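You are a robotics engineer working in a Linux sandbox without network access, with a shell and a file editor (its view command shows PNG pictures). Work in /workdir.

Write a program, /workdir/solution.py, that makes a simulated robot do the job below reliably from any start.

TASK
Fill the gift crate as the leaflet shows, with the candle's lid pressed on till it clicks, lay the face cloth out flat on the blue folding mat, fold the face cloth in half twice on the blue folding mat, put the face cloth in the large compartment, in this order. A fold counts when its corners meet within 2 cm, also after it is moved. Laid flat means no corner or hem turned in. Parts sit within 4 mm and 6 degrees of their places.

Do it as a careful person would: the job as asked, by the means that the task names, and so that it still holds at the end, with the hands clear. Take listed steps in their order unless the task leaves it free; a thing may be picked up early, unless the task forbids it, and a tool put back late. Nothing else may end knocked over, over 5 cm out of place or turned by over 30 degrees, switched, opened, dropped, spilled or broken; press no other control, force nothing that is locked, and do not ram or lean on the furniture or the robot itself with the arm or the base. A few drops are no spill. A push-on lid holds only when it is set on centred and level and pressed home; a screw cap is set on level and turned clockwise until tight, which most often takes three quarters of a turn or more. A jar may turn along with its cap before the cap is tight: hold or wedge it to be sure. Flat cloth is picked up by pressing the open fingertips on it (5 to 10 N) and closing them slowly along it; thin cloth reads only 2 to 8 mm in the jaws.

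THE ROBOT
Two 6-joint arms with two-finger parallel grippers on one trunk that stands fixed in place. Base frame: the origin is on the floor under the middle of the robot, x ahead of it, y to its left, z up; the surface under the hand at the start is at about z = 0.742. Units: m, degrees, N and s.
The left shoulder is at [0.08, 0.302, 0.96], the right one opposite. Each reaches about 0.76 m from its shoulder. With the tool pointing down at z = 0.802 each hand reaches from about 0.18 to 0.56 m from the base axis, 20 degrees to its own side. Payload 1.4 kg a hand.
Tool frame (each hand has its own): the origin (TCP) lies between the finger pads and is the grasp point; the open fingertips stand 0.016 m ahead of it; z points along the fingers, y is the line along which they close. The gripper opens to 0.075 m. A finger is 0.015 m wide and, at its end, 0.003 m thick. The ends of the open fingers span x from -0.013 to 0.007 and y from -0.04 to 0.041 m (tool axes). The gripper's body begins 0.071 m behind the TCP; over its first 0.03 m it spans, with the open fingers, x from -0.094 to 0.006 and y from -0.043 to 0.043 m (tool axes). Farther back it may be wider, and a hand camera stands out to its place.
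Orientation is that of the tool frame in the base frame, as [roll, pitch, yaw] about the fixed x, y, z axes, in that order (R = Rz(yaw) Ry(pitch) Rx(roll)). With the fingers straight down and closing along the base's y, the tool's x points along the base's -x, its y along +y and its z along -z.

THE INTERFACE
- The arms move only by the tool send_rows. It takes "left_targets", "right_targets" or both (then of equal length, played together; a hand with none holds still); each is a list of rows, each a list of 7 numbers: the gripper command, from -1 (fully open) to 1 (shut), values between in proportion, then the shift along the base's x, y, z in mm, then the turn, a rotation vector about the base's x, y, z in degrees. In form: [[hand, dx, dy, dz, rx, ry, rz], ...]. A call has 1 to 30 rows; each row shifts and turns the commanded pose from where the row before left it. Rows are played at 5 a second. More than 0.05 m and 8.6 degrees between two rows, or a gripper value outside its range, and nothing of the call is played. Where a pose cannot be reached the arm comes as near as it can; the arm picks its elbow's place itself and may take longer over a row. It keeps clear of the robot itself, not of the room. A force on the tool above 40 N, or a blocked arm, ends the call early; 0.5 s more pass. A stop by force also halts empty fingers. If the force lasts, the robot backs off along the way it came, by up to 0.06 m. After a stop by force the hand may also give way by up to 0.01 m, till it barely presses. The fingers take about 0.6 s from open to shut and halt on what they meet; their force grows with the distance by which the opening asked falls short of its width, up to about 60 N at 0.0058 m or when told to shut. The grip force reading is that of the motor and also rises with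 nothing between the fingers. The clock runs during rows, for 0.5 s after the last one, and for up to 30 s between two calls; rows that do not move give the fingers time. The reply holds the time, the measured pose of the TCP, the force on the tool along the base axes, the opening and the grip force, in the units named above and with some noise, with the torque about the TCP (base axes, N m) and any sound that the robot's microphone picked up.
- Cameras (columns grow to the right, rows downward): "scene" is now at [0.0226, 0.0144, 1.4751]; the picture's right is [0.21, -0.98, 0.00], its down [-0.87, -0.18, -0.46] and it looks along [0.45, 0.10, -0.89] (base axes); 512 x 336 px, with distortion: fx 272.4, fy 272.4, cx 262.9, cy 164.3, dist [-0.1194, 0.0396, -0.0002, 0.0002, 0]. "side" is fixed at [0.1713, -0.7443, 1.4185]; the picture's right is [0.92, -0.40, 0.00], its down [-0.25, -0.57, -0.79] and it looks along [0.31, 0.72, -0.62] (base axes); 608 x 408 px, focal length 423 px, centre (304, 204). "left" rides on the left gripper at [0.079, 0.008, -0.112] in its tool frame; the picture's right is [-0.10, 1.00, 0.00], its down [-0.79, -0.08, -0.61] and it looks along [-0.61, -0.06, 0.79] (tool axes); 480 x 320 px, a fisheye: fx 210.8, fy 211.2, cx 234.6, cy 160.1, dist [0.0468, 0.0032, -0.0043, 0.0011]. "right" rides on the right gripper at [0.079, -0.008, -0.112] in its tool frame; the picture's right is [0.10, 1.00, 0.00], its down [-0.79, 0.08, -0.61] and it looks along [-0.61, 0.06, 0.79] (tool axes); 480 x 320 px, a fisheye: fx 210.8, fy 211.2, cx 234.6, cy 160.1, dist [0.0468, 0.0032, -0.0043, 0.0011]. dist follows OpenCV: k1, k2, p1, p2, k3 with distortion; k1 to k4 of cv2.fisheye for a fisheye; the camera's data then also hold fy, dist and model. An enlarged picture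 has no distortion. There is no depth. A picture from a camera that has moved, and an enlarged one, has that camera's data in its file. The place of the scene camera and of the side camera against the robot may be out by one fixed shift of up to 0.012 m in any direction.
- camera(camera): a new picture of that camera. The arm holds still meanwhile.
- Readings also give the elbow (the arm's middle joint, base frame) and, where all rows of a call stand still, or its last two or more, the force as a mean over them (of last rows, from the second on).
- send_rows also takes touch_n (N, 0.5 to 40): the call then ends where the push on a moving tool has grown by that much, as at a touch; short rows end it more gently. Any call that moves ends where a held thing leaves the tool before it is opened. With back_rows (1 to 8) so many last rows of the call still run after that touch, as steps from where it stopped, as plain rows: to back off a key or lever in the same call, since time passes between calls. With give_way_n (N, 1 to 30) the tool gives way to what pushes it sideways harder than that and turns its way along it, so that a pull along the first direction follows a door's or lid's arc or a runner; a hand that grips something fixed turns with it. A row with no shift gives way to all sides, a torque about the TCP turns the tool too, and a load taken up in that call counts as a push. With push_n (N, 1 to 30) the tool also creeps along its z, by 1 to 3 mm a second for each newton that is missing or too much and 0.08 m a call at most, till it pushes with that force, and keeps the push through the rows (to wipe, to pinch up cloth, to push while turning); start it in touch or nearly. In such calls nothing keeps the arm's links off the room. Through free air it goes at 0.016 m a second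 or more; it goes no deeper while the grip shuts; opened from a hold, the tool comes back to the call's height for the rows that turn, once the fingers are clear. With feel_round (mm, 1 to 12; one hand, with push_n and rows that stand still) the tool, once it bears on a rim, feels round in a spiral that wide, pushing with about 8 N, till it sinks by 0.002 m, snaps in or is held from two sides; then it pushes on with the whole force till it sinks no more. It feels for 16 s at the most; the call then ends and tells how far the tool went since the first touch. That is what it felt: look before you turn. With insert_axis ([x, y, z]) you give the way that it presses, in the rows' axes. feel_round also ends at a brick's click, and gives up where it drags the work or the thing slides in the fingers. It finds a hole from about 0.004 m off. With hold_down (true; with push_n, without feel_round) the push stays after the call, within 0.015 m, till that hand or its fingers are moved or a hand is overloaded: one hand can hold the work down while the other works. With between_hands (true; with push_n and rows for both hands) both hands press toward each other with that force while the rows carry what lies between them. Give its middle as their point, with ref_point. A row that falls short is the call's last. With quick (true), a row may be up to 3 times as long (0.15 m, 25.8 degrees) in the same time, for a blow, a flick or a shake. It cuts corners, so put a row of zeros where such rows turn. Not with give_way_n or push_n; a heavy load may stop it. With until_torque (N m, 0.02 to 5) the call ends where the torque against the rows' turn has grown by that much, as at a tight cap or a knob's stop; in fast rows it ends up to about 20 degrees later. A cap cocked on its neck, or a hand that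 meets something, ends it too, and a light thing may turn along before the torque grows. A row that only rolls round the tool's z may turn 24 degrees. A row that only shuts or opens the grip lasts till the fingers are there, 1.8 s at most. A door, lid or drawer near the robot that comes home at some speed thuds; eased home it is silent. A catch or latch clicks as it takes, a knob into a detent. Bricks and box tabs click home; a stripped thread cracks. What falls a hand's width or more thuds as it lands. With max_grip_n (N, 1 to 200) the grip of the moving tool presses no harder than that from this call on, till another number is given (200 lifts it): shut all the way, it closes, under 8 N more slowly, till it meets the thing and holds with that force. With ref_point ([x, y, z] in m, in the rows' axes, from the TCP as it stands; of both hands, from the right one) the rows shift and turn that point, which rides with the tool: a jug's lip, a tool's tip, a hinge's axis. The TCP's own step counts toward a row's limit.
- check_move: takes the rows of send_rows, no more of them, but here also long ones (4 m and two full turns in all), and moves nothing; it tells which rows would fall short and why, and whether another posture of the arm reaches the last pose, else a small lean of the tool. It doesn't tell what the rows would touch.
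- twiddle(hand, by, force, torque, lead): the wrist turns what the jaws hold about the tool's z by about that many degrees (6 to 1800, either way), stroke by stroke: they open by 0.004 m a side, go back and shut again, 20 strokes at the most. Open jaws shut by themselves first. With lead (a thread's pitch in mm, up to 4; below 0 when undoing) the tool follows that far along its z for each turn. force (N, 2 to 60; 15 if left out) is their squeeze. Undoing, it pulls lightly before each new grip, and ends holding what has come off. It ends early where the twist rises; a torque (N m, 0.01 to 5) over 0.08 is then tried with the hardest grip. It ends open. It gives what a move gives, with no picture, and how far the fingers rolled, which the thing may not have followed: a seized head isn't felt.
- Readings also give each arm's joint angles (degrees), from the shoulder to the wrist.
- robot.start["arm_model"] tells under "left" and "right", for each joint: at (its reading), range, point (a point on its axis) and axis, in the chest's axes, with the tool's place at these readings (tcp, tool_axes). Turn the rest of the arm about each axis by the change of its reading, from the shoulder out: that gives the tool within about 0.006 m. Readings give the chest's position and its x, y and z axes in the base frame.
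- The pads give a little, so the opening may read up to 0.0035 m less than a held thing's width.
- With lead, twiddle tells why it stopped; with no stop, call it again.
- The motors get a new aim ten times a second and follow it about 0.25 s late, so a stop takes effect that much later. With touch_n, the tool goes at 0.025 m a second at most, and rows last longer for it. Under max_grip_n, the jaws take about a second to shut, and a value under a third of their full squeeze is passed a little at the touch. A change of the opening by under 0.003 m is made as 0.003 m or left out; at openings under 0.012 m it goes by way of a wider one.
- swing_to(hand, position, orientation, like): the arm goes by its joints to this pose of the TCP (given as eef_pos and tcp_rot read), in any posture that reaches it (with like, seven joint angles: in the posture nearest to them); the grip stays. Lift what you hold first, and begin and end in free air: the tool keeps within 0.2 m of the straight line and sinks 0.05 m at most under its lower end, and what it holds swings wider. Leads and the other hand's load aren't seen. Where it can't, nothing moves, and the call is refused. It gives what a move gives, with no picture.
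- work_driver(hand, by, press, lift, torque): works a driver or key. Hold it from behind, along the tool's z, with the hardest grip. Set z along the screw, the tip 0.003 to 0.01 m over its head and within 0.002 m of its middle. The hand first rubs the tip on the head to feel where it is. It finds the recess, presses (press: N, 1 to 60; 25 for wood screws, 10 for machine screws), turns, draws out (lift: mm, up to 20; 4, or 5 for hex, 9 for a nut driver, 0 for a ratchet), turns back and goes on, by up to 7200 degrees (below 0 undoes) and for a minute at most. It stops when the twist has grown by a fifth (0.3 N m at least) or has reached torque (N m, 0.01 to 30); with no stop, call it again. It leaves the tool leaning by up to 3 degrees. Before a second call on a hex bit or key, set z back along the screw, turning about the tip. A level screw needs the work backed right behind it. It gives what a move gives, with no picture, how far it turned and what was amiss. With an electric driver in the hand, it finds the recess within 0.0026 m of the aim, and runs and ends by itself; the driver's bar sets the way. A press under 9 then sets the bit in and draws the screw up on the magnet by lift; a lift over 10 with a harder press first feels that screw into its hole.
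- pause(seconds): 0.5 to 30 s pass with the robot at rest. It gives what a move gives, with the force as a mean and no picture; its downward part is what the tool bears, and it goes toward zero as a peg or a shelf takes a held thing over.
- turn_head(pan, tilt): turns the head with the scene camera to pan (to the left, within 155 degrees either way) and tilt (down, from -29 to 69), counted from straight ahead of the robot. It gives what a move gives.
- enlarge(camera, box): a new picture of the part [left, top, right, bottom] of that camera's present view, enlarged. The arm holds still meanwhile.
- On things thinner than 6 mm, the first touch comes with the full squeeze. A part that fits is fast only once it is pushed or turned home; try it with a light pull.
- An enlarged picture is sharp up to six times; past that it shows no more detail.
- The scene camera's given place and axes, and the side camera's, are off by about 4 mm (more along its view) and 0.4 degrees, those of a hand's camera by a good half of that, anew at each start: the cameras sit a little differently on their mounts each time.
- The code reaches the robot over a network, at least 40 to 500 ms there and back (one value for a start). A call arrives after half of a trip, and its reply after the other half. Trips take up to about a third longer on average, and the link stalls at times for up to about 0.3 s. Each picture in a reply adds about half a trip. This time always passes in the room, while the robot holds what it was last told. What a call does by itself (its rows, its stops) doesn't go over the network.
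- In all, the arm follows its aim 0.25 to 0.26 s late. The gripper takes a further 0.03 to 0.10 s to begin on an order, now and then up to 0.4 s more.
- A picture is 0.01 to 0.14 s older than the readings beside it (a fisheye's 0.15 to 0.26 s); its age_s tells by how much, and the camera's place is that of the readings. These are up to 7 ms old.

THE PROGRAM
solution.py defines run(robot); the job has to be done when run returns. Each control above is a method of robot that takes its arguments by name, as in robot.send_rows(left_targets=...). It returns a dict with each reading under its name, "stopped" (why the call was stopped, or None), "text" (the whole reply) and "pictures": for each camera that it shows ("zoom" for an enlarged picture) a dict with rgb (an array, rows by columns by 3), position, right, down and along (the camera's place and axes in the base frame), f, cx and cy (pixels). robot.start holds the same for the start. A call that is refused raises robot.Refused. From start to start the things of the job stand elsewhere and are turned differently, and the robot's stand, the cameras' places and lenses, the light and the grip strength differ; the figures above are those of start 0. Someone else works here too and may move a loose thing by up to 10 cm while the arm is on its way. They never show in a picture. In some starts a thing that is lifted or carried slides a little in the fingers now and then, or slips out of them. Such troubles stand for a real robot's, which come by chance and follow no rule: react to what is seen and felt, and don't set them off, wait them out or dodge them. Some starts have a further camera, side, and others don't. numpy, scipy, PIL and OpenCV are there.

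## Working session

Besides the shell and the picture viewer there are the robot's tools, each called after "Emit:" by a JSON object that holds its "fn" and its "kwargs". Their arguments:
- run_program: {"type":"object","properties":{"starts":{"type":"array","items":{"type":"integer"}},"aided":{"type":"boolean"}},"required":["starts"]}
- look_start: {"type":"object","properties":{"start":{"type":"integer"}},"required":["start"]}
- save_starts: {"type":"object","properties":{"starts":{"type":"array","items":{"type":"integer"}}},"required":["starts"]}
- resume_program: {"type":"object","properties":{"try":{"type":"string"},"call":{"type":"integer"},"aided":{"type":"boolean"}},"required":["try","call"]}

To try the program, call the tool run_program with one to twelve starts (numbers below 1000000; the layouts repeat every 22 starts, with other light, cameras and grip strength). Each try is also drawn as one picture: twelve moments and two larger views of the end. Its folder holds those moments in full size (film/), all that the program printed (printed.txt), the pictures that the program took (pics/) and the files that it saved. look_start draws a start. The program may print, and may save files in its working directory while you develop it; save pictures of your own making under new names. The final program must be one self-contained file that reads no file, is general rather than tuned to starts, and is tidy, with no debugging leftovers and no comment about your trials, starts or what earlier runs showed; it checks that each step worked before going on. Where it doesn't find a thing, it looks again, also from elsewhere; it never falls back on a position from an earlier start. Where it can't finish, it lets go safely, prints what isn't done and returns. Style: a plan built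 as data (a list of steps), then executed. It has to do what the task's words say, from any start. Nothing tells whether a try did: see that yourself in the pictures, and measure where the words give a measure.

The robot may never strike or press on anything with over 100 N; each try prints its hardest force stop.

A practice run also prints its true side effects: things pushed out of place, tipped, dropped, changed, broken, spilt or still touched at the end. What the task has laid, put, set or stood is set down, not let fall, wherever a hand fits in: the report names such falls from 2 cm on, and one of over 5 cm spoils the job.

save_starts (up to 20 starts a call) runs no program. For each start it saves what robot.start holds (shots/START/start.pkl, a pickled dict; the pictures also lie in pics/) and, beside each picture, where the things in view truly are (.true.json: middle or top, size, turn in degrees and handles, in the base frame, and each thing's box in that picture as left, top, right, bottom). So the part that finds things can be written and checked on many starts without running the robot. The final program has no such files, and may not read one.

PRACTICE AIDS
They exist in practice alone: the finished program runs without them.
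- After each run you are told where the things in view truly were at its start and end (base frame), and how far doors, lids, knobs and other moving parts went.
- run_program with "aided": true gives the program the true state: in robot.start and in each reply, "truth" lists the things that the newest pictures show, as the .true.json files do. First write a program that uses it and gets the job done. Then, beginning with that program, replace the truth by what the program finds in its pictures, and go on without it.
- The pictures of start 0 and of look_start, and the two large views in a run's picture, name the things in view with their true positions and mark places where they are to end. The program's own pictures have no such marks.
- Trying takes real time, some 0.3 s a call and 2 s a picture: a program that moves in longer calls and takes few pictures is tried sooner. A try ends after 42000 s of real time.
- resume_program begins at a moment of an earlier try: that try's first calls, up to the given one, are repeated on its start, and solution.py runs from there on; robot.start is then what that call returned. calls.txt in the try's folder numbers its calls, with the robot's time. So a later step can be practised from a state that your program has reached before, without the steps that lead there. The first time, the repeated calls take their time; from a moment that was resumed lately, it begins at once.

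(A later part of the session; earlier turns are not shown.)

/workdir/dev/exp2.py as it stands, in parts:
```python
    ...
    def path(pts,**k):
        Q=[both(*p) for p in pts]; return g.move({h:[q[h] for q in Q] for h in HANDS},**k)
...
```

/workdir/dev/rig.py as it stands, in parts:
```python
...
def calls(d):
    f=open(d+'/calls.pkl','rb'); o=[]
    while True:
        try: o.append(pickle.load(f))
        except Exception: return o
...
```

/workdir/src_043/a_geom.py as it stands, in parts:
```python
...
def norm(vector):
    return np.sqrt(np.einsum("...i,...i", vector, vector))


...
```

```bash
cd /workdir; cat src/e_plan.py; grep -E "PACK|SLIDE|PICK|PRINT|PRESS|DRAG|HOME|snap" runs/045_start585/log.txt | cut -c1-170 | sed -n '1,200p' | awk 'NR<32 || NR>60' | head -90
```

```text
# ---------------------------------------------------------------- planning

TIP = np.array([0.003, 0.0, 0.0145])
TRUNK_X, TRUNK_Z = 0.168, 0.9

# sections of a finger in the tool's axes, in millimetres: z, front x, back x, thickness
FINGER = ((14.5, 6, -3, 2.5), (9, 7, -8.5, 4), (4, 7, -13, 5), (-3, 7, -20, 6), (-11, 7, -27, 8),
          (-20, 9, -36, 11), (-30, 11, -46, 17), (-40, 14, -60, 24), (-55, 18, -88, 31))


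def hand_balls(hand):
    """Balls that cover the shut hand: their centres, their radii, and how they move as the jaws open."""
    balls = [(x, side * thick / 2, z, thick / 2, side / 2) for z, front, back, thick in FINGER
             for x in np.linspace(back + thick / 2.5, front - thick / 2.5, 5) for side in (-1, 1)]
    balls += [(-44 + 40 * np.cos(angle), 38 * np.sin(angle), -81, 10, 0) for angle in np.arange(14) * np.pi / 7]
    balls += [(-44, 0, z, 34, 0) for z in (-105, -145, -185)] + [(x, 0, -126, 9, 0) for x in (10, 35, 60)]
    balls += [(84, y - 8 * SIDE[hand], -124, 15, 0) for y in (-7, 7)]
    balls = np.array(balls, float)
    centres = balls[:, :3] / 1000
    return centres, balls[:, 3] / 1000 + 0.025 * np.maximum(norm(centres) - 0.03, 0), balls[:, 4:] * EY


HAND_BALLS = {hand: hand_balls(hand) for hand in HANDS}


def gaps_to(things, points, radii):
    """How far each ball is from the nearest of the things, up to 0.03."""
    radii = np.broadcast_to(radii, points.shape[:-1])
    gaps = np.full(radii.shape, 0.03)
    for thing in things:
        near = (np.abs(thing.pose.local(points) - thing.middle) - thing.half).max(-1) < radii + 0.03
        gaps[near] = np.minimum(gaps[near], thing.distance(points[near]) - radii[near])
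    return gaps


def hand_clearance(arm, poses, widths, things):
    """For each tool pose, the least gap of the fingers to the things, and of the rest of the hand also to table and trunk."""
    centres, radii, opens = HAND_BALLS[arm.hand]
    points = poses(centres + np.reshape(widths, (-1, 1, 1)) * opens)
    gaps, ends = gaps_to(things, points, radii), centres[:, 2] > -0.025
    x, z = points[..., 0] - arm.errors[9], points[..., 2]
    room = np.minimum(z - MAT_Z, np.maximum(x - TRUNK_X, z - TRUNK_Z)) - radii
    return gaps[:, ends].min(1), np.minimum(gaps, room)[:, ~ends].min(1)


def hand_gaps(poses):
    """For each pair of tool poses, given by hand, how near the two hands come to each other."""
    left, right = (poses[hand](HAND_BALLS[hand][0]) for hand in HANDS)
    return (norm(left[:, :, None] - right[:, None]) - HAND_BALLS["left"][1][:, None] - HAND_BALLS["right"][1]).min((1, 2))


def awkwardness(arm, poses, widths, things, rise):
    """A cost for each tool pose: infinite where the arm can't hold it and rise from it, or the hand has no room."""
    margin = np.minimum(arm.margin(poses), arm.margin(poses.raised(rise)))
    costs, fine = np.full(len(margin), np.inf), margin > 0.3
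    if fine.any():
        poses = poses[fine]
        fingers, body = hand_clearance(arm, poses, np.broadcast_to(widths, fine.shape)[fine], things)
        twist = np.abs(arm.chain.inverse(poses)[0] - arm.chain.limits.mean(1))[:, 4:].sum(1)
        costs[fine] = np.where((fingers > -0.001) & (body > -0.002), 0, np.inf) + 0.25 * twist ** 2 + (
            np.exp(-margin[fine, None] / (4, 16)).sum(1) * 2 + 4 * np.exp(-fingers / 0.002) + 6 * np.exp(-body / 0.006))
    return costs


def fingertips_at(point, heading, tilt, roll=0.0):
    """The tool's pose with the fingertips at the point, set forward so that the pads bear right above it."""
    axes = attitude(heading, tilt, roll)
    return Pose(point + 0.00019 * np.clip(tilt - 21, -34, 34) * direction(heading) - axes @ TIP, axes)


@dataclass
class Hold:
    """The tool's pose and tilt in a part's frame, the width between the jaws, and how much wider they may open."""
    tool: Pose
    tilt: float
    width: float
    spare: float
    cost: float


def hold_at(point, heading, tilt, width, spare, cost):
    """A hold from lengths in millimetres."""
    return Hold(fingertips_at(np.array(point) / 1000, heading, tilt), tilt, width / 1000, spare / 1000,
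                cost + ((tilt - 15) / 40) ** 2)


# where round parts may be taken: height of the fingertips, width there, and a cost for a poor grip
GRIPS = {"shower gel": ((70.5, 18.6, 0.6), (46, 28, 0), (36, 28, 0.3)),
         "lotion": ((70.5, 18.6, 0.6), (46, 28, 0), (36, 28, 0.3)),
         "lip balm": ((58, 18, 0.6), (50, 18, 0), (36, 18, 0.3)),
         "bath salts": ((53, 34, 0.8), (47, 34, 0), (34, 34, 0.3)),
         "candle": ((38, 35.2, 3), (28, 38, 0.6), (24, 38, 0)),
         "lid": ((6.5, 39.2, 1.5), (4, 39.2, 0))}

# where shut fingertips take hold of a part to slide it over the table, how far it may be slid, and how far they bear down
HOOKS = {"crate": ([(-0.106, 0, 0.030), (-0.106, 0.075, 0.030)], 0.042, 0.0),
         "insert": ([(x / 1000, 0, 0.020) for x, radius in HOLES.values() if radius > 12], 0.12, 0.0),
         "lid": ([(x / 1000, 0, 0.013) for x in (8, 0, -8, -14)], 0.06, 0.012)}


def hooks_of(part):
    """A fallen divider or insert is pushed by one of its ends."""
    if part.fallen and not part.round:
        return [part.middle + side * 0.106 * EX for side in (-1, 1)], 0.12, 0.004
    return HOOKS.get(part.name, ([], 0, 0))


def roll_of(part):
    """By how many degrees, in quarter turns, the part has rolled over about its length."""
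    return 90 * round(np.degrees(np.arctan2(*part.pose.R[2, 1:])) / 90)


def end_holds(part, roll):
    """Holds from above near the ends of a long box that has rolled over so far."""
    turn = about(EX, -roll)
    top, width = Pose(part.middle + turn[:, 2] * part.half, turn), 2000 * abs(turn[:, 1] @ part.half)
    holds = [hold_at((x, 0, -deep), heading, tilt, width, spare, ((abs(x) - 55) / 20) ** 2 + (6 - deep) / 5 + (20 - spare) / 4)
             for x in (-80, -65, -50, -35, 35, 50, 65, 80) for deep in (4, 11) for heading in (0, 180)
             for tilt in range(-10, 61, 10) for spare in (12, 20)]
    return [replace(hold, tool=top @ hold.tool) for hold in holds]


FACE_HOLDS = [hold_at((x, 0, 34), 0, tilt, 6, 22, ((x + 35) / 15) ** 2) for x in range(-50, 41, 15) for tilt in range(-40, 51, 10)]


def lowest_tip(tool, width):
    return tool(TIP)[2] - abs(tool.R[2, 1]) * width / 2


def holds_of(part):
    """The ways to hold the part, and the turns that leave it looking the same."""
    tilts = range(-10, 71, 5)
    if part.round:
        tilts = range(-175, 181, 5) if part.fallen else tilts
        holds = [hold_at((0, 0, z), 0, tilt, width, 16, cost) for z, width, cost in GRIPS[part.name] for tilt in tilts]
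        return holds, range(0, 360, 10)
    if part.fallen:
        holds = end_holds(part, roll_of(part))
        return [hold for hold in holds if lowest_tip(part.pose @ hold.tool, hold.width + hold.spare) > TABLE_Z - 0.003], (0,)
    if part.name == "divider":
        return FACE_HOLDS, (0, 180)
    webs, tilts = ((-56.4, 12, 1.5), (-8, 32, 0), (46.4, 11, 1)), np.r_[0:30:5, 30:56:2.5]
    return ([hold_at((x, 0, 16), heading, tilt, width, 14, cost)
             for x, width, cost in webs for heading in (-90, 90) for tilt in tilts[tilts <= 45]]
            + [hold_at((x, 0, 12), heading, tilt, 52, 18, (x / 70) ** 2)
               for x in range(-75, 76, 25) for heading in (0, 180) for tilt in tilts]), (0,)


@dataclass
class Carry:
    """One carry of a part: the arm, its hold, the tool's pose in the part's frame, and where the part goes."""
    arm: Arm
    hold: Hold
    grip: Pose
    place: Pose
    final: bool


class Planner:
    """Rates the ways to take and place one part among the other things. After failed tries it favours other holds."""

    def __init__(self, part, arms, things, failures=0):
        self.part, self.arms, self.things = part, arms, things
        holds, turns = holds_of(part)
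        centres, radii, _ = HAND_BALLS["right"]
        self.holds = [hold for hold in holds if (part.distance(part.pose(hold.tool(centres))) > radii)[centres[:, 2] < -0.07].all()]
        self.grips = (stack([level((0, 0, 0), turn) for turn in turns] * len(self.holds))
                      @ stack([hold.tool for hold in self.holds for _ in turns]))
        self.tilts = np.array([hold.tilt for hold in self.holds])
        self.widths, self.spares, self.costs = np.repeat(
            [(hold.width, hold.spare, hold.cost / 2) for hold in self.holds], len(turns), 0).T
        self.costs += np.clip(failures - 1, 0, 3) * (np.random.default_rng(failures).random(len(self.costs)) < 0.93)

    def rate(self, hand, pose, entries=None):
        """For each hold, the least cost and the grip that has it, with the part at the pose.

        A pose in a seat comes with the two poses from which the part enters it, with one or the other end first.
        """
        even = np.abs((pose @ self.grips).R[:, 2, 1]) < (0.12 if self.part.round else 0.7)
        arm, grips, widths, costs = self.arms[hand], self.grips[even], self.widths[even], np.where(even, self.costs, np.inf)
        if entries is None:
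            costs[even] += awkwardness(arm, pose @ grips, widths + self.spares[even], self.things, 0.02)
        else:
            tools = entries[np.int_(grips.R[:, 0, 0] <= 0)] @ grips
            costs[even] += (awkwardness(arm, pose @ grips, widths + 0.004, self.things, 0)
                            + awkwardness(arm, tools, widths, self.things, 0.012) + np.clip(14 - arm.margin(tools), 0, 9) / 2)
        costs = costs.reshape(len(self.holds), -1)
        return costs.min(1), self.grips[np.arange(len(costs)) * costs.shape[1] + costs.argmin(1)]

    def cost_to_take(self, pose):
        return min(self.rate(hand, pose)[0].min() for hand in HANDS)

    def carry(self, goal, entries, tilts, stages):
        """The first carry on the cheapest way to the goal, or None.

        The part may be retaken at the stages; its last hold should be tilted within the given span.
        """
        poses = [self.part.pose] + stages
        rated = [{hand: self.rate(hand, pose) for hand in HANDS} for pose in poses]
        seat = self.rate("right", goal, entries)
        seat[0][:] += 2 * np.abs(self.tilts - np.clip(self.tilts, *tilts))
        best = [(np.inf, None)] * len(poses)
        for i in list(range(len(poses))) * 2 + [0]:
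            ends = [(hand, poses[j], rated[j][hand], best[j][0] + 2)
                    for j in range(1, len(poses)) for hand in HANDS if j != i]
            for hand, pose, (costs, grips), onward in [("right", goal, seat, 0.0)] + ends:
                totals = rated[i][hand][0] + costs + onward
                k = totals.argmin()
                if totals[k] < best[i][0]:
                    grip = rated[i][hand][1][k]
                    place = pose @ grips[k] @ grip.inv()
                    best[i] = totals[k], Carry(self.arms[hand], self.holds[k], grip, place, pose is goal)
        return best[0][1]

    def hand_over(self):
        """The carry that takes the fallen part up, and the one with which the other hand takes it over from its top; or None."""
        part, rolled = self.part, roll_of(self.part)
        holds = [hold for hold in end_holds(part, 0) if hold.cost < 1.5 and hold.spare > 0.015] if part.holes else [
            replace(hold, tool=level((0, 0, 0), turn) @ hold.tool) for hold in FACE_HOLDS if hold.cost < 1.5 for turn in (0, 180)]
        grips = stack([hold.tool for hold in holds])
        turns = [about(EX, rolled * share) for share in (0.22, 0.5, 0.78)]
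        if abs(rolled) > 90:
            turns = [about(EY, pitch) @ about(EX, roll) for pitch in (-35, 0, 35) for roll in (-90, 90)]
        places = stack([Pose((x, 0, 0.88), about(UP, yaw) @ turn) for x in (0.36, 0.42) for yaw in range(0, 360, 20) for turn in turns])
        best, least = None, np.inf
        for giver, taker in (self.arms.values(), reversed(self.arms.values())):
            taking, edge_grips = self.rate(giver.hand, part.pose)
            receiving = np.array([awkwardness(taker, places @ hold.tool, 0.04, [], 0.04) + hold.cost for hold in holds])
            for i in np.argsort(taking)[:20]:
                gaps = hand_gaps({giver.hand: stack([edge_grips[i]]), taker.hand: grips})
                costs = (taking[i] + awkwardness(giver, places @ edge_grips[i], FULL_OPENING, [], 0.04) + receiving
                         + np.where(gaps > 0.055, 0, np.inf)[:, None])
                j, k = np.unravel_index(costs.argmin(), costs.shape)
                if costs[j, k] < least:
                    least, best = costs[j, k], (Carry(giver, self.holds[i], edge_grips[i], places[k], False),
                                                Carry(taker, holds[j], grips[j], Pose(), False))
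        return best


def trail(part, hook, shift):
    """The poses that the part slides through when its hook is drawn by the shift. Wedged in a hole, it turns little."""
    pose, inertia = part.pose, (part.half[0] ** 2 + part.half[1] ** 2) * (1.5 if part.holes else 0.25)
    for _ in range(12):
        lever = at_height(pose(hook) - pose(part.middle), 0) * (not part.round)
        turn = np.cross(lever, shift / 12) / (inertia + lever @ lever)
        pose = Pose(pose.p + shift / 12 + lever - rotation(turn) @ lever, rotation(turn) @ pose.R)
        yield pose


def least_room(part, things):
    """How near the part may come to the things as it is slid: hardly nearer than it is, if they are close already."""
    gap = gaps_to(things, part.pose(part.hull), 0).min()
    return min(0.006, gap - 0.001, 1.5 * gap)


def plan_slide(part, arms, things, cost_at, gain):
    """The arm, first tool pose, shift and end of a slide that lowers cost_at by at least the gain, or None."""
    hooks, farthest, down = hooks_of(part)
    arm = min(arms.values(), key=lambda arm: norm(part.pose.p - arm.chain.base))
    room, best, least = least_room(part, things), None, cost_at(part.pose) - gain
    for hook in hooks if least > 2 else []:
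        out = bearing(part.pose(hook) - arm.chain.base)
        tools = stack([fingertips_at(part.pose(hook), out, tilt, roll)
                       for tilt in np.arange(0, 76, 2.5) for roll in (-110, -90, -65, -45, 0, 45, 65, 90, 110)])
        first = awkwardness(arm, tools, 0, things, 0.03)
        tools, first = tools[first < np.inf], first[first < np.inf]
        outward = unit(at_height(part.pose(hook) - part.pose(part.middle), 0))
        ways = [-outward] if part.fallen else [way for way in map(direction, range(90, 271, 18))
                                               if part.name != "crate" or way @ outward > 0.92]
        for way in ways if len(first) else []:
            for step, pose in enumerate(trail(part, hook, farthest * way), 1):
                if gaps_to(things, pose(part.hull), 0).min() < room:
                    break
                if step % 3 == 0:
                    shift = way * farthest * step / 12
                    costs = first + sum(awkwardness(arm, tools.shifted(shift * s - down / 2 * UP), 0, things, 0) for s in (0.5, 1))
                    total = costs.min() / 6 + step / 12 + cost_at(pose)
                    if total < least:
                        best, least = (arm, tools[costs.argmin()], shift, pose), total
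        if best and part.round:
            break
    return best


def plan_drag(part, arms, things, spot):
    """The arm, the width of its jaws, the tool's pose and the shift that take the part by its middle nearer to the spot, or None."""
    middle, hull, room = part.pose(part.middle), part.pose(part.hull), least_room(part, things)
    shifts = [length * direction(angle) for length in (0.04, 0.08, 0.12) for angle in range(0, 360, 30)]
    shifts = [shift for shift in shifts if norm(middle + shift - spot) < norm(middle - spot)
              and gaps_to(things, hull + np.linspace(0 * shift, shift, 9)[:, None], 0).min() > room]
    best, least = None, np.inf
    for arm, width in product(arms.values(), np.linspace(2 * part.half[0] + 0.012, FULL_OPENING, 3)):
        axes = np.array([attitude(bearing(middle - arm.chain.base) + turn, tilt, roll)
                         for turn in (-30, 0, 30) for tilt in range(0, 66, 5) for roll in range(-120, 121, 15)])
        tips = middle + 0.004 * axes[:, :, 2]
        tools = Pose(tips - axes @ TIP, axes)[tips[:, 2] - np.abs(axes[:, 2, 1]) * width / 2 > MAT_Z]
        skew = np.abs(tools.R[:, :, 1] @ part.pose.R[:, 2])
        first = awkwardness(arm, tools, width, things + [part], 0.03) + 8 * skew * np.sqrt(1 - skew ** 2 + 1e-9)
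        tools, first = tools[np.argsort(first)[:12]], np.sort(first)[:12]
        for shift in shifts if (first < np.inf).any() else []:
            costs = first + 30 * norm(middle + shift - spot)
            costs += sum(awkwardness(arm, tools.shifted(shift * s), width, things, 0.03) for s in (0.5, 1)) / 4
            if costs.min() < least:
                best, least = (arm, width, tools[costs.argmin()], shift), costs.min()
    return best


@dataclass
class Station:
    """A point of a stroke with cloth.

    It gives the place of the fingertips (the lower one's height), the bearing from the inner to the outer finger,
    how far the tips lean that way, by how many degrees these two may give, the width of the jaws,
    and the hand's best tilt about the line between the fingers, with its leeway.
    """
    point: np.ndarray
    facing: float
    lean: float = 0.0
    give: tuple = (30, 30)
    width: float = 0.004
    tilt: tuple = (20, 35)


def plan_stroke(arm, stations, things):
    """The cost and the tool's poses of the way that keeps closest to the stations; the cost is infinite if there is none."""
    def turns(axis, angles):
        return np.array([about(axis, angle) for angle in angles])

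    def clear(a, b):
        centres, radii, _ = HAND_BALLS[arm.hand]
        body, way = centres[:, 2] < -0.07, stack([a.toward(b, share) for share in np.linspace(0, 1, 9)])
        return gaps_to(things, way(centres[body]), radii[body]).min() > 0.007

    def follow(heading):
        total, poses, before = 0.0, [], None
        for station in stations:
            spans = [np.linspace(-give, give, 7 if give else 1) for give in station.give] + [np.arange(-20, 60, 7.5)]
            axes = (turns(UP, station.facing + spans[0])[:, None, None] @ turns(-EY, station.lean + spans[1])[:, None]
                    @ np.array([attitude(heading, tilt) for tilt in spans[2]])).reshape(-1, 3, 3)
            choices = np.stack(np.meshgrid(*spans, indexing="ij"), -1).reshape(-1, 3)
            tools = Pose(station.point - axes @ TIP + np.abs(axes[:, 2, 1:2]) * station.width / 2 * UP, axes)
            costs = awkwardness(arm, tools, station.width, things, -0.006)
            costs += norm((choices - (0, 0, station.tilt[0])) / (25, 25, station.tilt[1])) ** 2
            costs += 0 if before is None else norm((choices - before) / 25) ** 2
            best = next((i for i in np.argsort(costs)[:40] if clear(poses[-1] if poses else tools[i].raised(0.07), tools[i])), None)
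            if best is None or costs[best] == np.inf:
                return np.inf, poses
            total, before = total + costs[best], choices[best]
            poses.append(tools[best])
        return total / len(stations), poses

    return min(map(follow, (-90, 90)), key=lambda way: way[0])


def plan_way(arm, target, things):
    """Tool poses, a row apart, of the lowest way to the target that keeps the hand and its load clear."""
    def between(a, b, stride):
        q_a, q_b = arm.joints_for(a)[0], arm.joints_for(b)[0]
        middle = arm.pose_at((q_a + q_b) / 2)
        length = max(max(norm(end.p - middle.p), end.angle_to(middle) / 175) for end in (a, b))
        return [arm.pose_at(q) for q in np.linspace(q_a, q_b, int(2 * length / stride + 1.95))]

    start, width = arm.aim, max(arm.opening, 0.06 * (arm.load is None))
    for lift in np.arange(0, 0.2, 0.015):
        a, b = (end.at_height(max(end.p[2], min(start.p[2], target.p[2]) + lift)) for end in (start, target))
        poses = stack(between(a, b, 0.015))
        gap = np.min(hand_clearance(arm, poses, width, things))
        if arm.load:
            points = poses(arm.held(arm.load.hull))
            gap = min(gap, gaps_to(things, points, 0.004).min(), points[..., 2].min() - MAT_Z)
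        if gap > 0.014 and poses.p[:, 2].min() > MAT_Z + 0.025:
            break
    return [pose for ends in ((start, a), (a, b), (b, target)) for pose in between(*ends, 0.04)[1:]]
[23 31s] PACK divider
[23 31s]  SLIDE crate right [-107.1    0.3   30. ] [ 0.25 -0.06 -0.97] [-42.   0.   0.] to [ 0.488 -0.385  0.739] 0
[30 52s]  PICK divider right hd -5 tilt 20 -> hd 120 tilt 20 tip [-35.2   0.   34. ] w 0.006 final False
[40 75s]  PICK divider right hd 120 tilt -20 -> hd 90 tilt -20 tip [-41.5   0.   34. ] w 0.006 final True
[64 110s] HOME divider [-0.6  1.2  0.1] {'centre': [0.559, -0.385, 0.772], 'yaw': 90.0, 'tilt': 0, 'foot_top_z': [0.746, 0.798]}
[64 110s] PACK insert
[64 110s]  SLIDE insert right [64.3  2.6 20. ] [ 0.74 -0.21 -0.64] [-97.1 -70.5   0. ] to [ 0.686 -0.531  0.739] -159
[68 123s] PRINT insert: the right hand was stopped: stopped in row 4 (right hand): the force on the tool passed its limit at 40 N (the readings are from after the stop); 
[75 132s]  SLIDE insert right [64.4  2.6 20. ] [ 0.74 -0.21 -0.64] [-97.1 -70.5   0. ] to [ 0.688 -0.532  0.738] -159
[82 153s]  PICK insert right hd 20 tilt 45 -> hd 60 tilt 45 tip [70.4  0.  12. ] w 0.052 final False
[91 172s]  PICK insert right hd -30 tilt 25 -> hd -0 tilt 25 tip [-8.   0.8 16. ] w 0.032 final True
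[108 202s] HOME insert [-0.4  1.9  0.1] {'centre': [0.596, -0.384, 0.759], 'yaw': -90.0, 'tilt': 0, 'foot_top_z': [0.746, 0.772]}
[111 202s] PACK lip balm
[111 202s]  PICK lip balm left hd -10 tilt 50 -> hd -50 tilt 50 tip [ 5.5  0.  50. ] w 0.018 final False
[120 229s]  PICK lip balm right hd 30 tilt 45 -> hd -10 tilt 45 tip [ 4.6  0.  36. ] w 0.018 final True
[138 262s] HOME lip balm [-0.   0.  -0.5] {'centre': [0.597, -0.375, 0.792], 'yaw': -12.0, 'tilt': 0, 'foot_top_z': [0.758, 0.826]}
[138 262s] PACK lotion
[138 262s]  PICK lotion left hd -20 tilt 55 -> hd -50 tilt 55 tip [ 6.5  0.  46. ] w 0.028 final False
[147 284s]  PICK lotion right hd 30 tilt 45 -> hd -10 tilt 45 tip [ 4.6  0.  46. ] w 0.028 final True
[167 320s] HOME lotion [ 0.  -0.   1.3] {'centre': [0.598, -0.344, 0.799], 'yaw': -20.0, 'tilt': 0, 'foot_top_z': [0.758, 0.84]}
[167 320s] PACK shower gel
[167 320s]  PICK shower gel left hd 10 tilt 30 -> hd -50 tilt 30 tip [ 1.7  0.  46. ] w 0.028 final False
[176 340s]  PICK shower gel right hd 30 tilt 45 -> hd -10 tilt 45 tip [ 4.6  0.  46. ] w 0.028 final True
[196 376s] HOME shower gel [ 0.  -0.   1.3] {'centre': [0.599, -0.309, 0.799], 'yaw': 129.0, 'tilt': 0, 'foot_top_z': [0.758, 0.84]}
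[196 376s] PACK candle
[196 376s]  PICK candle left hd 0 tilt 35 -> hd -50 tilt 35 tip [ 2.7  0.  24. ] w 0.038 final False
[205 396s]  PICK candle right hd 30 tilt 45 -> hd -10 tilt 45 tip [ 4.6  0.  24. ] w 0.038 final True
[226 434s]  PRESS
[236 455s] HOME candle [-0. -0.  1.] {'centre': [0.584, -0.451, 0.783], 'yaw': -158.0, 'tilt': 3, 'foot_top_z': [0.76, 0.807]}
[236 455s] PACK bath salts
[236 455s]  PICK bath salts left hd -40 tilt 45 -> hd -50 tilt 45 tip [ 4.6  0.  47. ] w 0.034 final False
[637 1141s]  SLIDE lid right [14.3  1.3 12.8] [ 0.83  0.17 -0.54] [-13.9 -42.8   0. ] to [ 0.721 -0.202  0.739] 0
[655 1170s]  SLIDE lid right [14.3  1.3 12.8] [ 0.83  0.17 -0.54] [-13.9 -42.8   0. ] to [ 0.72  -0.201  0.739] 0
[673 1200s]  SLIDE lid right [14.3  1.3 12.8] [ 0.83  0.17 -0.54] [-12.1  -8.8   0. ] to [ 0.721 -0.167  0.74 ] 0
[680 1229s]  SLIDE lid right [14.3  1.3 12.8] [ 0.83  0.17 -0.54] [-12.1  -8.8   0. ] to [ 0.721 -0.166  0.741] 0
[687 1248s]  SLIDE lid right [14.3  1.3 12.8] [ 0.83  0.17 -0.54] [-12.1  -8.8   0. ] to [ 0.721 -0.166  0.742] 0
[694 1267s]  SLIDE lid right [14.3  1.3 12.8] [ 0.83  0.17 -0.54] [-13.9 -42.8   0. ] to [ 0.72  -0.199  0.742] 0
[712 1286s]  SLIDE lid right [14.3  1.3 12.8] [ 0.8   0.17 -0.57] [-13.9 -42.8   0. ] to [ 0.722 -0.199  0.74 ] 0
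[730 1316s]  SLIDE lid right [14.3  1.2 12.8] [ 0.83  0.16 -0.54] [-13.9 -42.8   0. ] to [ 0.722 -0.21   0.74 ] 0
[748 1346s]  SLIDE lid right [14.3  1.3 12.8] [ 0.83  0.16 -0.54] [-13.9 -42.8   0. ] to [ 0.721 -0.208  0.74 ] 0
[766 1375s]  SLIDE lid right [14.3  1.2 12.8] [ 0.83  0.16 -0.54] [-13.9 -42.8   0. ] to [ 0.72  -0.209  0.74 ] 0
[784 1404s]  SLIDE lid right [14.3  1.3 12.8] [ 0.83  0.16 -0.54] [-13.9 -42.8   0. ] to [ 0.72  -0.208  0.74 ] 0
[802 1433s]  SLIDE lid right [14.3  1.3 12.8] [ 0.83  0.16 -0.54] [ -9.3 -28.5   0. ] to [ 0.723 -0.194  0.741] 0
[820 1462s]  SLIDE lid right [14.3  1.3 12.8] [ 0.83  0.16 -0.54] [ -9.3 -28.5   0. ] to [ 0.722 -0.194  0.741] 0
[838 1491s]  SLIDE lid right [14.3  1.3 12.8] [ 0.83  0.17 -0.54] [ -9.3 -28.5   0. ] to [ 0.721 -0.193  0.741] 0
[856 1520s]  SLIDE lid right [14.3  1.3 12.8] [ 0.83  0.17 -0.54] [ -9.3 -28.5   0. ] to [ 0.721 -0.192  0.741] 0
[874 1549s]  SLIDE lid right [14.3  1.3 12.8] [ 0.83  0.17 -0.54] [ -9.3 -28.5   0. ] to [ 0.721 -0.192  0.741] 0
[892 1577s]  SLIDE lid right [14.3  1.3 12.8] [ 0.83  0.17 -0.54] [ -9.3 -28.5   0. ] to [ 0.721 -0.192  0.74 ] 0
[910 1606s]  SLIDE lid right [14.3  1.3 12.8] [ 0.83  0.17 -0.54] [ -9.3 -28.5   0. ] to [ 0.721 -0.192  0.74 ] 0
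[928 1635s]  SLIDE lid right [14.3  1.3 12.8] [ 0.83  0.17 -0.54] [ -9.3 -28.5   0. ] to [ 0.72  -0.191  0.739] 0
[946 1664s] PRINT Could not press the lid on the candle till it clicks: the lid does not sit in its place
[948 1678s] PACK lid
[948 1678s]  SLIDE lid right [14.3  1.3 12.8] [ 0.83  0.17 -0.54] [ -8.8 -12.1   0. ] to [ 0.72  -0.174  0.74 ] 0
[955 1696s]  SLIDE lid right [14.3  1.3 12.8] [ 0.83  0.17 -0.54] [ -4.6 -14.3   0. ] to [ 0.723 -0.176  0.741] 0
[972 1714s]  SLIDE lid right [14.3  1.4 12.8] [ 0.82  0.18 -0.54] [ -0. -45.   0.] to [ 0.724 -0.194  0.741] 0
[989 1742s]  SLIDE lid right [14.3  1.4 12.8] [ 0.82  0.18 -0.54] [ -4.6 -14.3   0. ] to [ 0.72  -0.164  0.74 ] 0
[996 1770s]  SLIDE lid right [14.3  1.4 12.8] [ 0.82  0.18 -0.54] [ -0. -45.   0.] to [ 0.724 -0.195  0.741] 0
[1013 1789s]  SLIDE lid right [14.3  1.4 12.8] [ 0.82  0.18 -0.54] [ -4.6 -14.3   0. ] to [ 0.72  -0.165  0.74 ] 0
[1020 1816s]  SLIDE lid right [14.3  1.4 12.8] [ 0.82  0.18 -0.54] [ -0. -45.   0.] to [ 0.724 -0.196  0.741] 0
[1037 1835s]  SLIDE lid right [14.3  1.4 12.8] [ 0.82  0.18 -0.54] [ -0. -45.   0.] to [ 0.724 -0.197  0.74 ] 0
[1054 1862s]  PICK lid right hd 10 tilt 52 -> hd 30 tilt 50 tip [5.5 0.  6.5] w 0.039200000000000006 final False
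[1063 1892s]  PICK lid right hd 30 tilt 35 -> hd 38 tilt 35 tip [2.7 0.  4. ] w 0.039200000000000006 final True
[1079 1919s]  PRESS
[1083 1931s]   ! send_rows None ['heard: snap']
[1089 1938s] PRINT lid: the lid is not seen in its place
[1103 1956s] PRINT lid: the lid is no longer where it was
[1110 1971s] PRINT lid: the lid is no longer where it was
[1117 1987s] PRINT lid: the lid is no longer where it was
[1131 2006s] PRINT lid: the lid is no longer where it was
[1146 2027s] PRINT lid: the lid is no longer where it was
[1183 2080s] PRINT lid: the lid is no longer where it was
[1197 2100s] PRINT lid: the lid is no longer where it was
[1211 2120s] PRINT lid: the lid is no longer where it was
[1223 2128s] PRINT lid: there is no way to take the lid as it lies
[1233 2135s] PRINT lid: there is no way to take the lid as it lies
[1233 2135s] PRINT Could not press the lid on the candle till it clicks: there is no way to take the lid as it lies
[1234 2142s] PACK lid
[1234 2142s] PRINT lid: there is no way to take the lid as it lies
[1237 2144s] PRINT lid: there is no way to take the lid as it lies
[1240 2147s] PRINT lid: there is no way to take the lid as it lies
[1243 2150s] PRINT lid: there is no way to take the lid as it lies
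[1246 2153s] PRINT lid: there is no way to take the lid as it lies
[1249 2156s] PRINT lid: there is no way to take the lid as it lies
[1259 2159s] PRINT lid: there is no way to take the lid as it lies
[1262 2166s] PRINT lid: there is no way to take the lid as it lies
[1272 2169s] PRINT lid: there is no way to take the lid as it lies
[1275 2176s] PRINT lid: there is no way to take the lid as it lies
[1278 2179s] PRINT lid: there is no way to take the lid as it lies
[1289 2182s] PRINT lid: there is no way to take the lid as it lies
[1292 2190s] PRINT lid: there is no way to take the lid as it lies
```

```bash
cd /workdir; cat > dev/presses.py <<'E'
import sys; sys.path.insert(0,'/workdir/dev')
from rig import *
import re
for run in sys.argv[1:]:
  for d in sorted(glob.glob(f'/workdir/runs/{run}_start*')):
    if not os.path.exists(d+'/calls.pkl'): continue
    C=calls(d)
    for j,c in enumerate(C):
        if c[0]=='send_rows' and 'insert_axis' in c[1] and c[1].get('push_n',0)>20:
            a,b=C[j-1][2],c[2]
            k=j-1
            while 'right_eef_pos' not in C[k][2]: k-=1
            a=C[k][2]
            p0,p1=np.array(a['right_eef_pos']),np.array(b['right_eef_pos'])
            F=np.array(b.get('right_mean force',b['right_wrist_force']))
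            o=(p0-[0.08,-0.302,0])[:2]; r=np.linalg.norm(o); o/=r; s=np.array([-o[1],o[0]])
            dp=(p1-p0)*1000
            print(d.split('/')[-1],c[2].get('n'),'r %.3f y %.2f z %.3f'%(r,p0[1],p0[2]),'rot',np.round(a['right_tcp_rot']),'d out %.1f side %.1f z %.1f'%(dp[:2]@o,dp[:2]@s,dp[2]),'F out %.1f side %.1f z %.1f'%(F[:2]@o,F[:2]@s,F[2]),'snap' if 'snap' in b['text'] else '', b['stopped'] or '', 't %.1f'%(b['clock']-a['clock']))
E
python3 dev/presses.py 031 043 045
```

```text
043_start529 277 r 0.523 y -0.45 z 0.828 rot [165.  -0.  74.] d out 2.6 side 3.2 z -13.1 F out -6.2 side -3.1 z 21.6 snap  t 3.0
043_start530 283 r 0.507 y -0.29 z 0.823 rot [172.   1.  92.] d out -1.5 side 1.6 z -11.8 F out -4.8 side -3.6 z 21.6 snap  t 3.0
043_start531 269 r 0.460 y -0.25 z 0.827 rot [170.   5. 122.] d out -1.4 side 2.1 z -9.8 F out -3.7 side -3.1 z 22.9 snap  t 3.4
043_start532 300 r 0.456 y -0.25 z 0.823 rot [173.   5. 128.] d out -1.5 side 2.0 z -8.2 F out -3.3 side -3.9 z 22.6 snap  t 3.3
043_start533 241 r 0.433 y -0.45 z 0.825 rot [174.   9. 129.] d out -1.8 side 2.3 z -7.7 F out -1.2 side -1.0 z 24.0 snap  t 3.0
043_start534 311 r 0.505 y -0.30 z 0.820 rot [168.   1.  91.] d out 0.1 side 0.9 z -11.8 F out -6.8 side -3.6 z 22.0 snap  t 3.2
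043_start535 339 r 0.514 y -0.38 z 0.824 rot [170.   0.  82.] d out -1.9 side 1.4 z -8.1 F out -5.3 side -3.3 z 23.2 snap  t 3.1
043_start536 264 r 0.456 y -0.30 z 0.829 rot [171.   4. 116.] d out -1.7 side 1.9 z -12.2 F out -3.3 side -3.8 z 22.0 snap  t 3.2
043_start537 304 r 0.508 y -0.35 z 0.836 rot [166.   0.  83.] d out -0.5 side 1.2 z -15.2 F out -4.6 side -3.7 z 21.2 snap  t 3.3
043_start538 194 r 0.510 y -0.40 z 0.821 rot [170.   0.  77.] d out -0.9 side 3.0 z -11.9 F out -5.5 side -3.3 z 22.0   t 3.1
043_start538 288 r 0.514 y -0.40 z 0.822 rot [171.   0.  77.] d out -2.1 side 2.9 z -8.6 F out -5.5 side -3.3 z 23.3 snap  t 3.2
043_start539 234 r 0.409 y -0.25 z 0.827 rot [ 178.   13. -174.] d out -1.8 side 0.5 z -7.3 F out -1.8 side -0.2 z 24.0 snap  t 3.3
043_start540 297 r 0.465 y -0.40 z 0.827 rot [170.   4. 106.] d out -2.2 side 3.1 z -7.8 F out -3.4 side -3.5 z 23.3 snap  t 3.1
045_start572 251 r 0.408 y -0.30 z 0.832 rot [180.  15. 178.] d out -3.5 side -1.4 z -10.3 F out -1.9 side -0.1 z 23.4 snap  t 3.1
045_start574 384 r 0.505 y -0.30 z 0.825 rot [172.   1.  92.] d out -0.7 side 2.4 z -13.2 F out -4.9 side -2.5 z 21.1 snap  t 3.3
045_start576 275 r 0.458 y -0.25 z 0.824 rot [173.   5. 127.] d out -0.3 side 2.1 z -10.0 F out -3.7 side -3.8 z 22.2 snap  t 3.2
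045_start577 268 r 0.430 y -0.45 z 0.827 rot [174.   9. 129.] d out -1.1 side 1.0 z -9.5 F out -1.9 side -1.5 z 22.8 snap  t 3.1
045_start578 264 r 0.503 y -0.30 z 0.822 rot [168.   1.  90.] d out 21.6 side 2.3 z -36.0 F out -2.4 side -1.5 z 13.8 snap  t 3.1
045_start580 283 r 0.454 y -0.30 z 0.825 rot [171.   4. 118.] d out -0.1 side 2.5 z -8.4 F out -2.8 side -3.4 z 22.9 snap  t 3.1
045_start583 277 r 0.408 y -0.25 z 0.828 rot [ 178.   13. -174.] d out -1.5 side -0.0 z -8.6 F out -1.7 side -0.5 z 23.2 snap  t 3.0
045_start585 230 r 0.534 y -0.45 z 0.817 rot [164.   1.  73.] d out 33.9 side 3.1 z -32.0 F out -2.2 side -0.9 z 12.8   t 3.2
045_start585 1083 r 0.527 y -0.44 z 0.824 rot [164.   1.  73.] d out 37.0 side 0.5 z -42.3 F out -0.3 side -0.4 z 10.2 snap  t 3.2
045_start589 256 r 0.457 y -0.25 z 0.826 rot [172.   4. 128.] d out -1.6 side 2.2 z -10.9 F out -3.6 side -4.0 z 22.4 snap  t 2.9
045_start591 305 r 0.515 y -0.40 z 0.829 rot [169.  -2.  79.] d out -0.9 side 2.5 z -9.5 F out -4.8 side -2.5 z 22.4 snap  t 3.2
045_start592 383 r 0.456 y -0.26 z 0.829 rot [ 178.   12. -176.] d out -1.5 side -0.1 z -10.4 F out -0.8 side -0.0 z 22.2 snap  t 3.0
```

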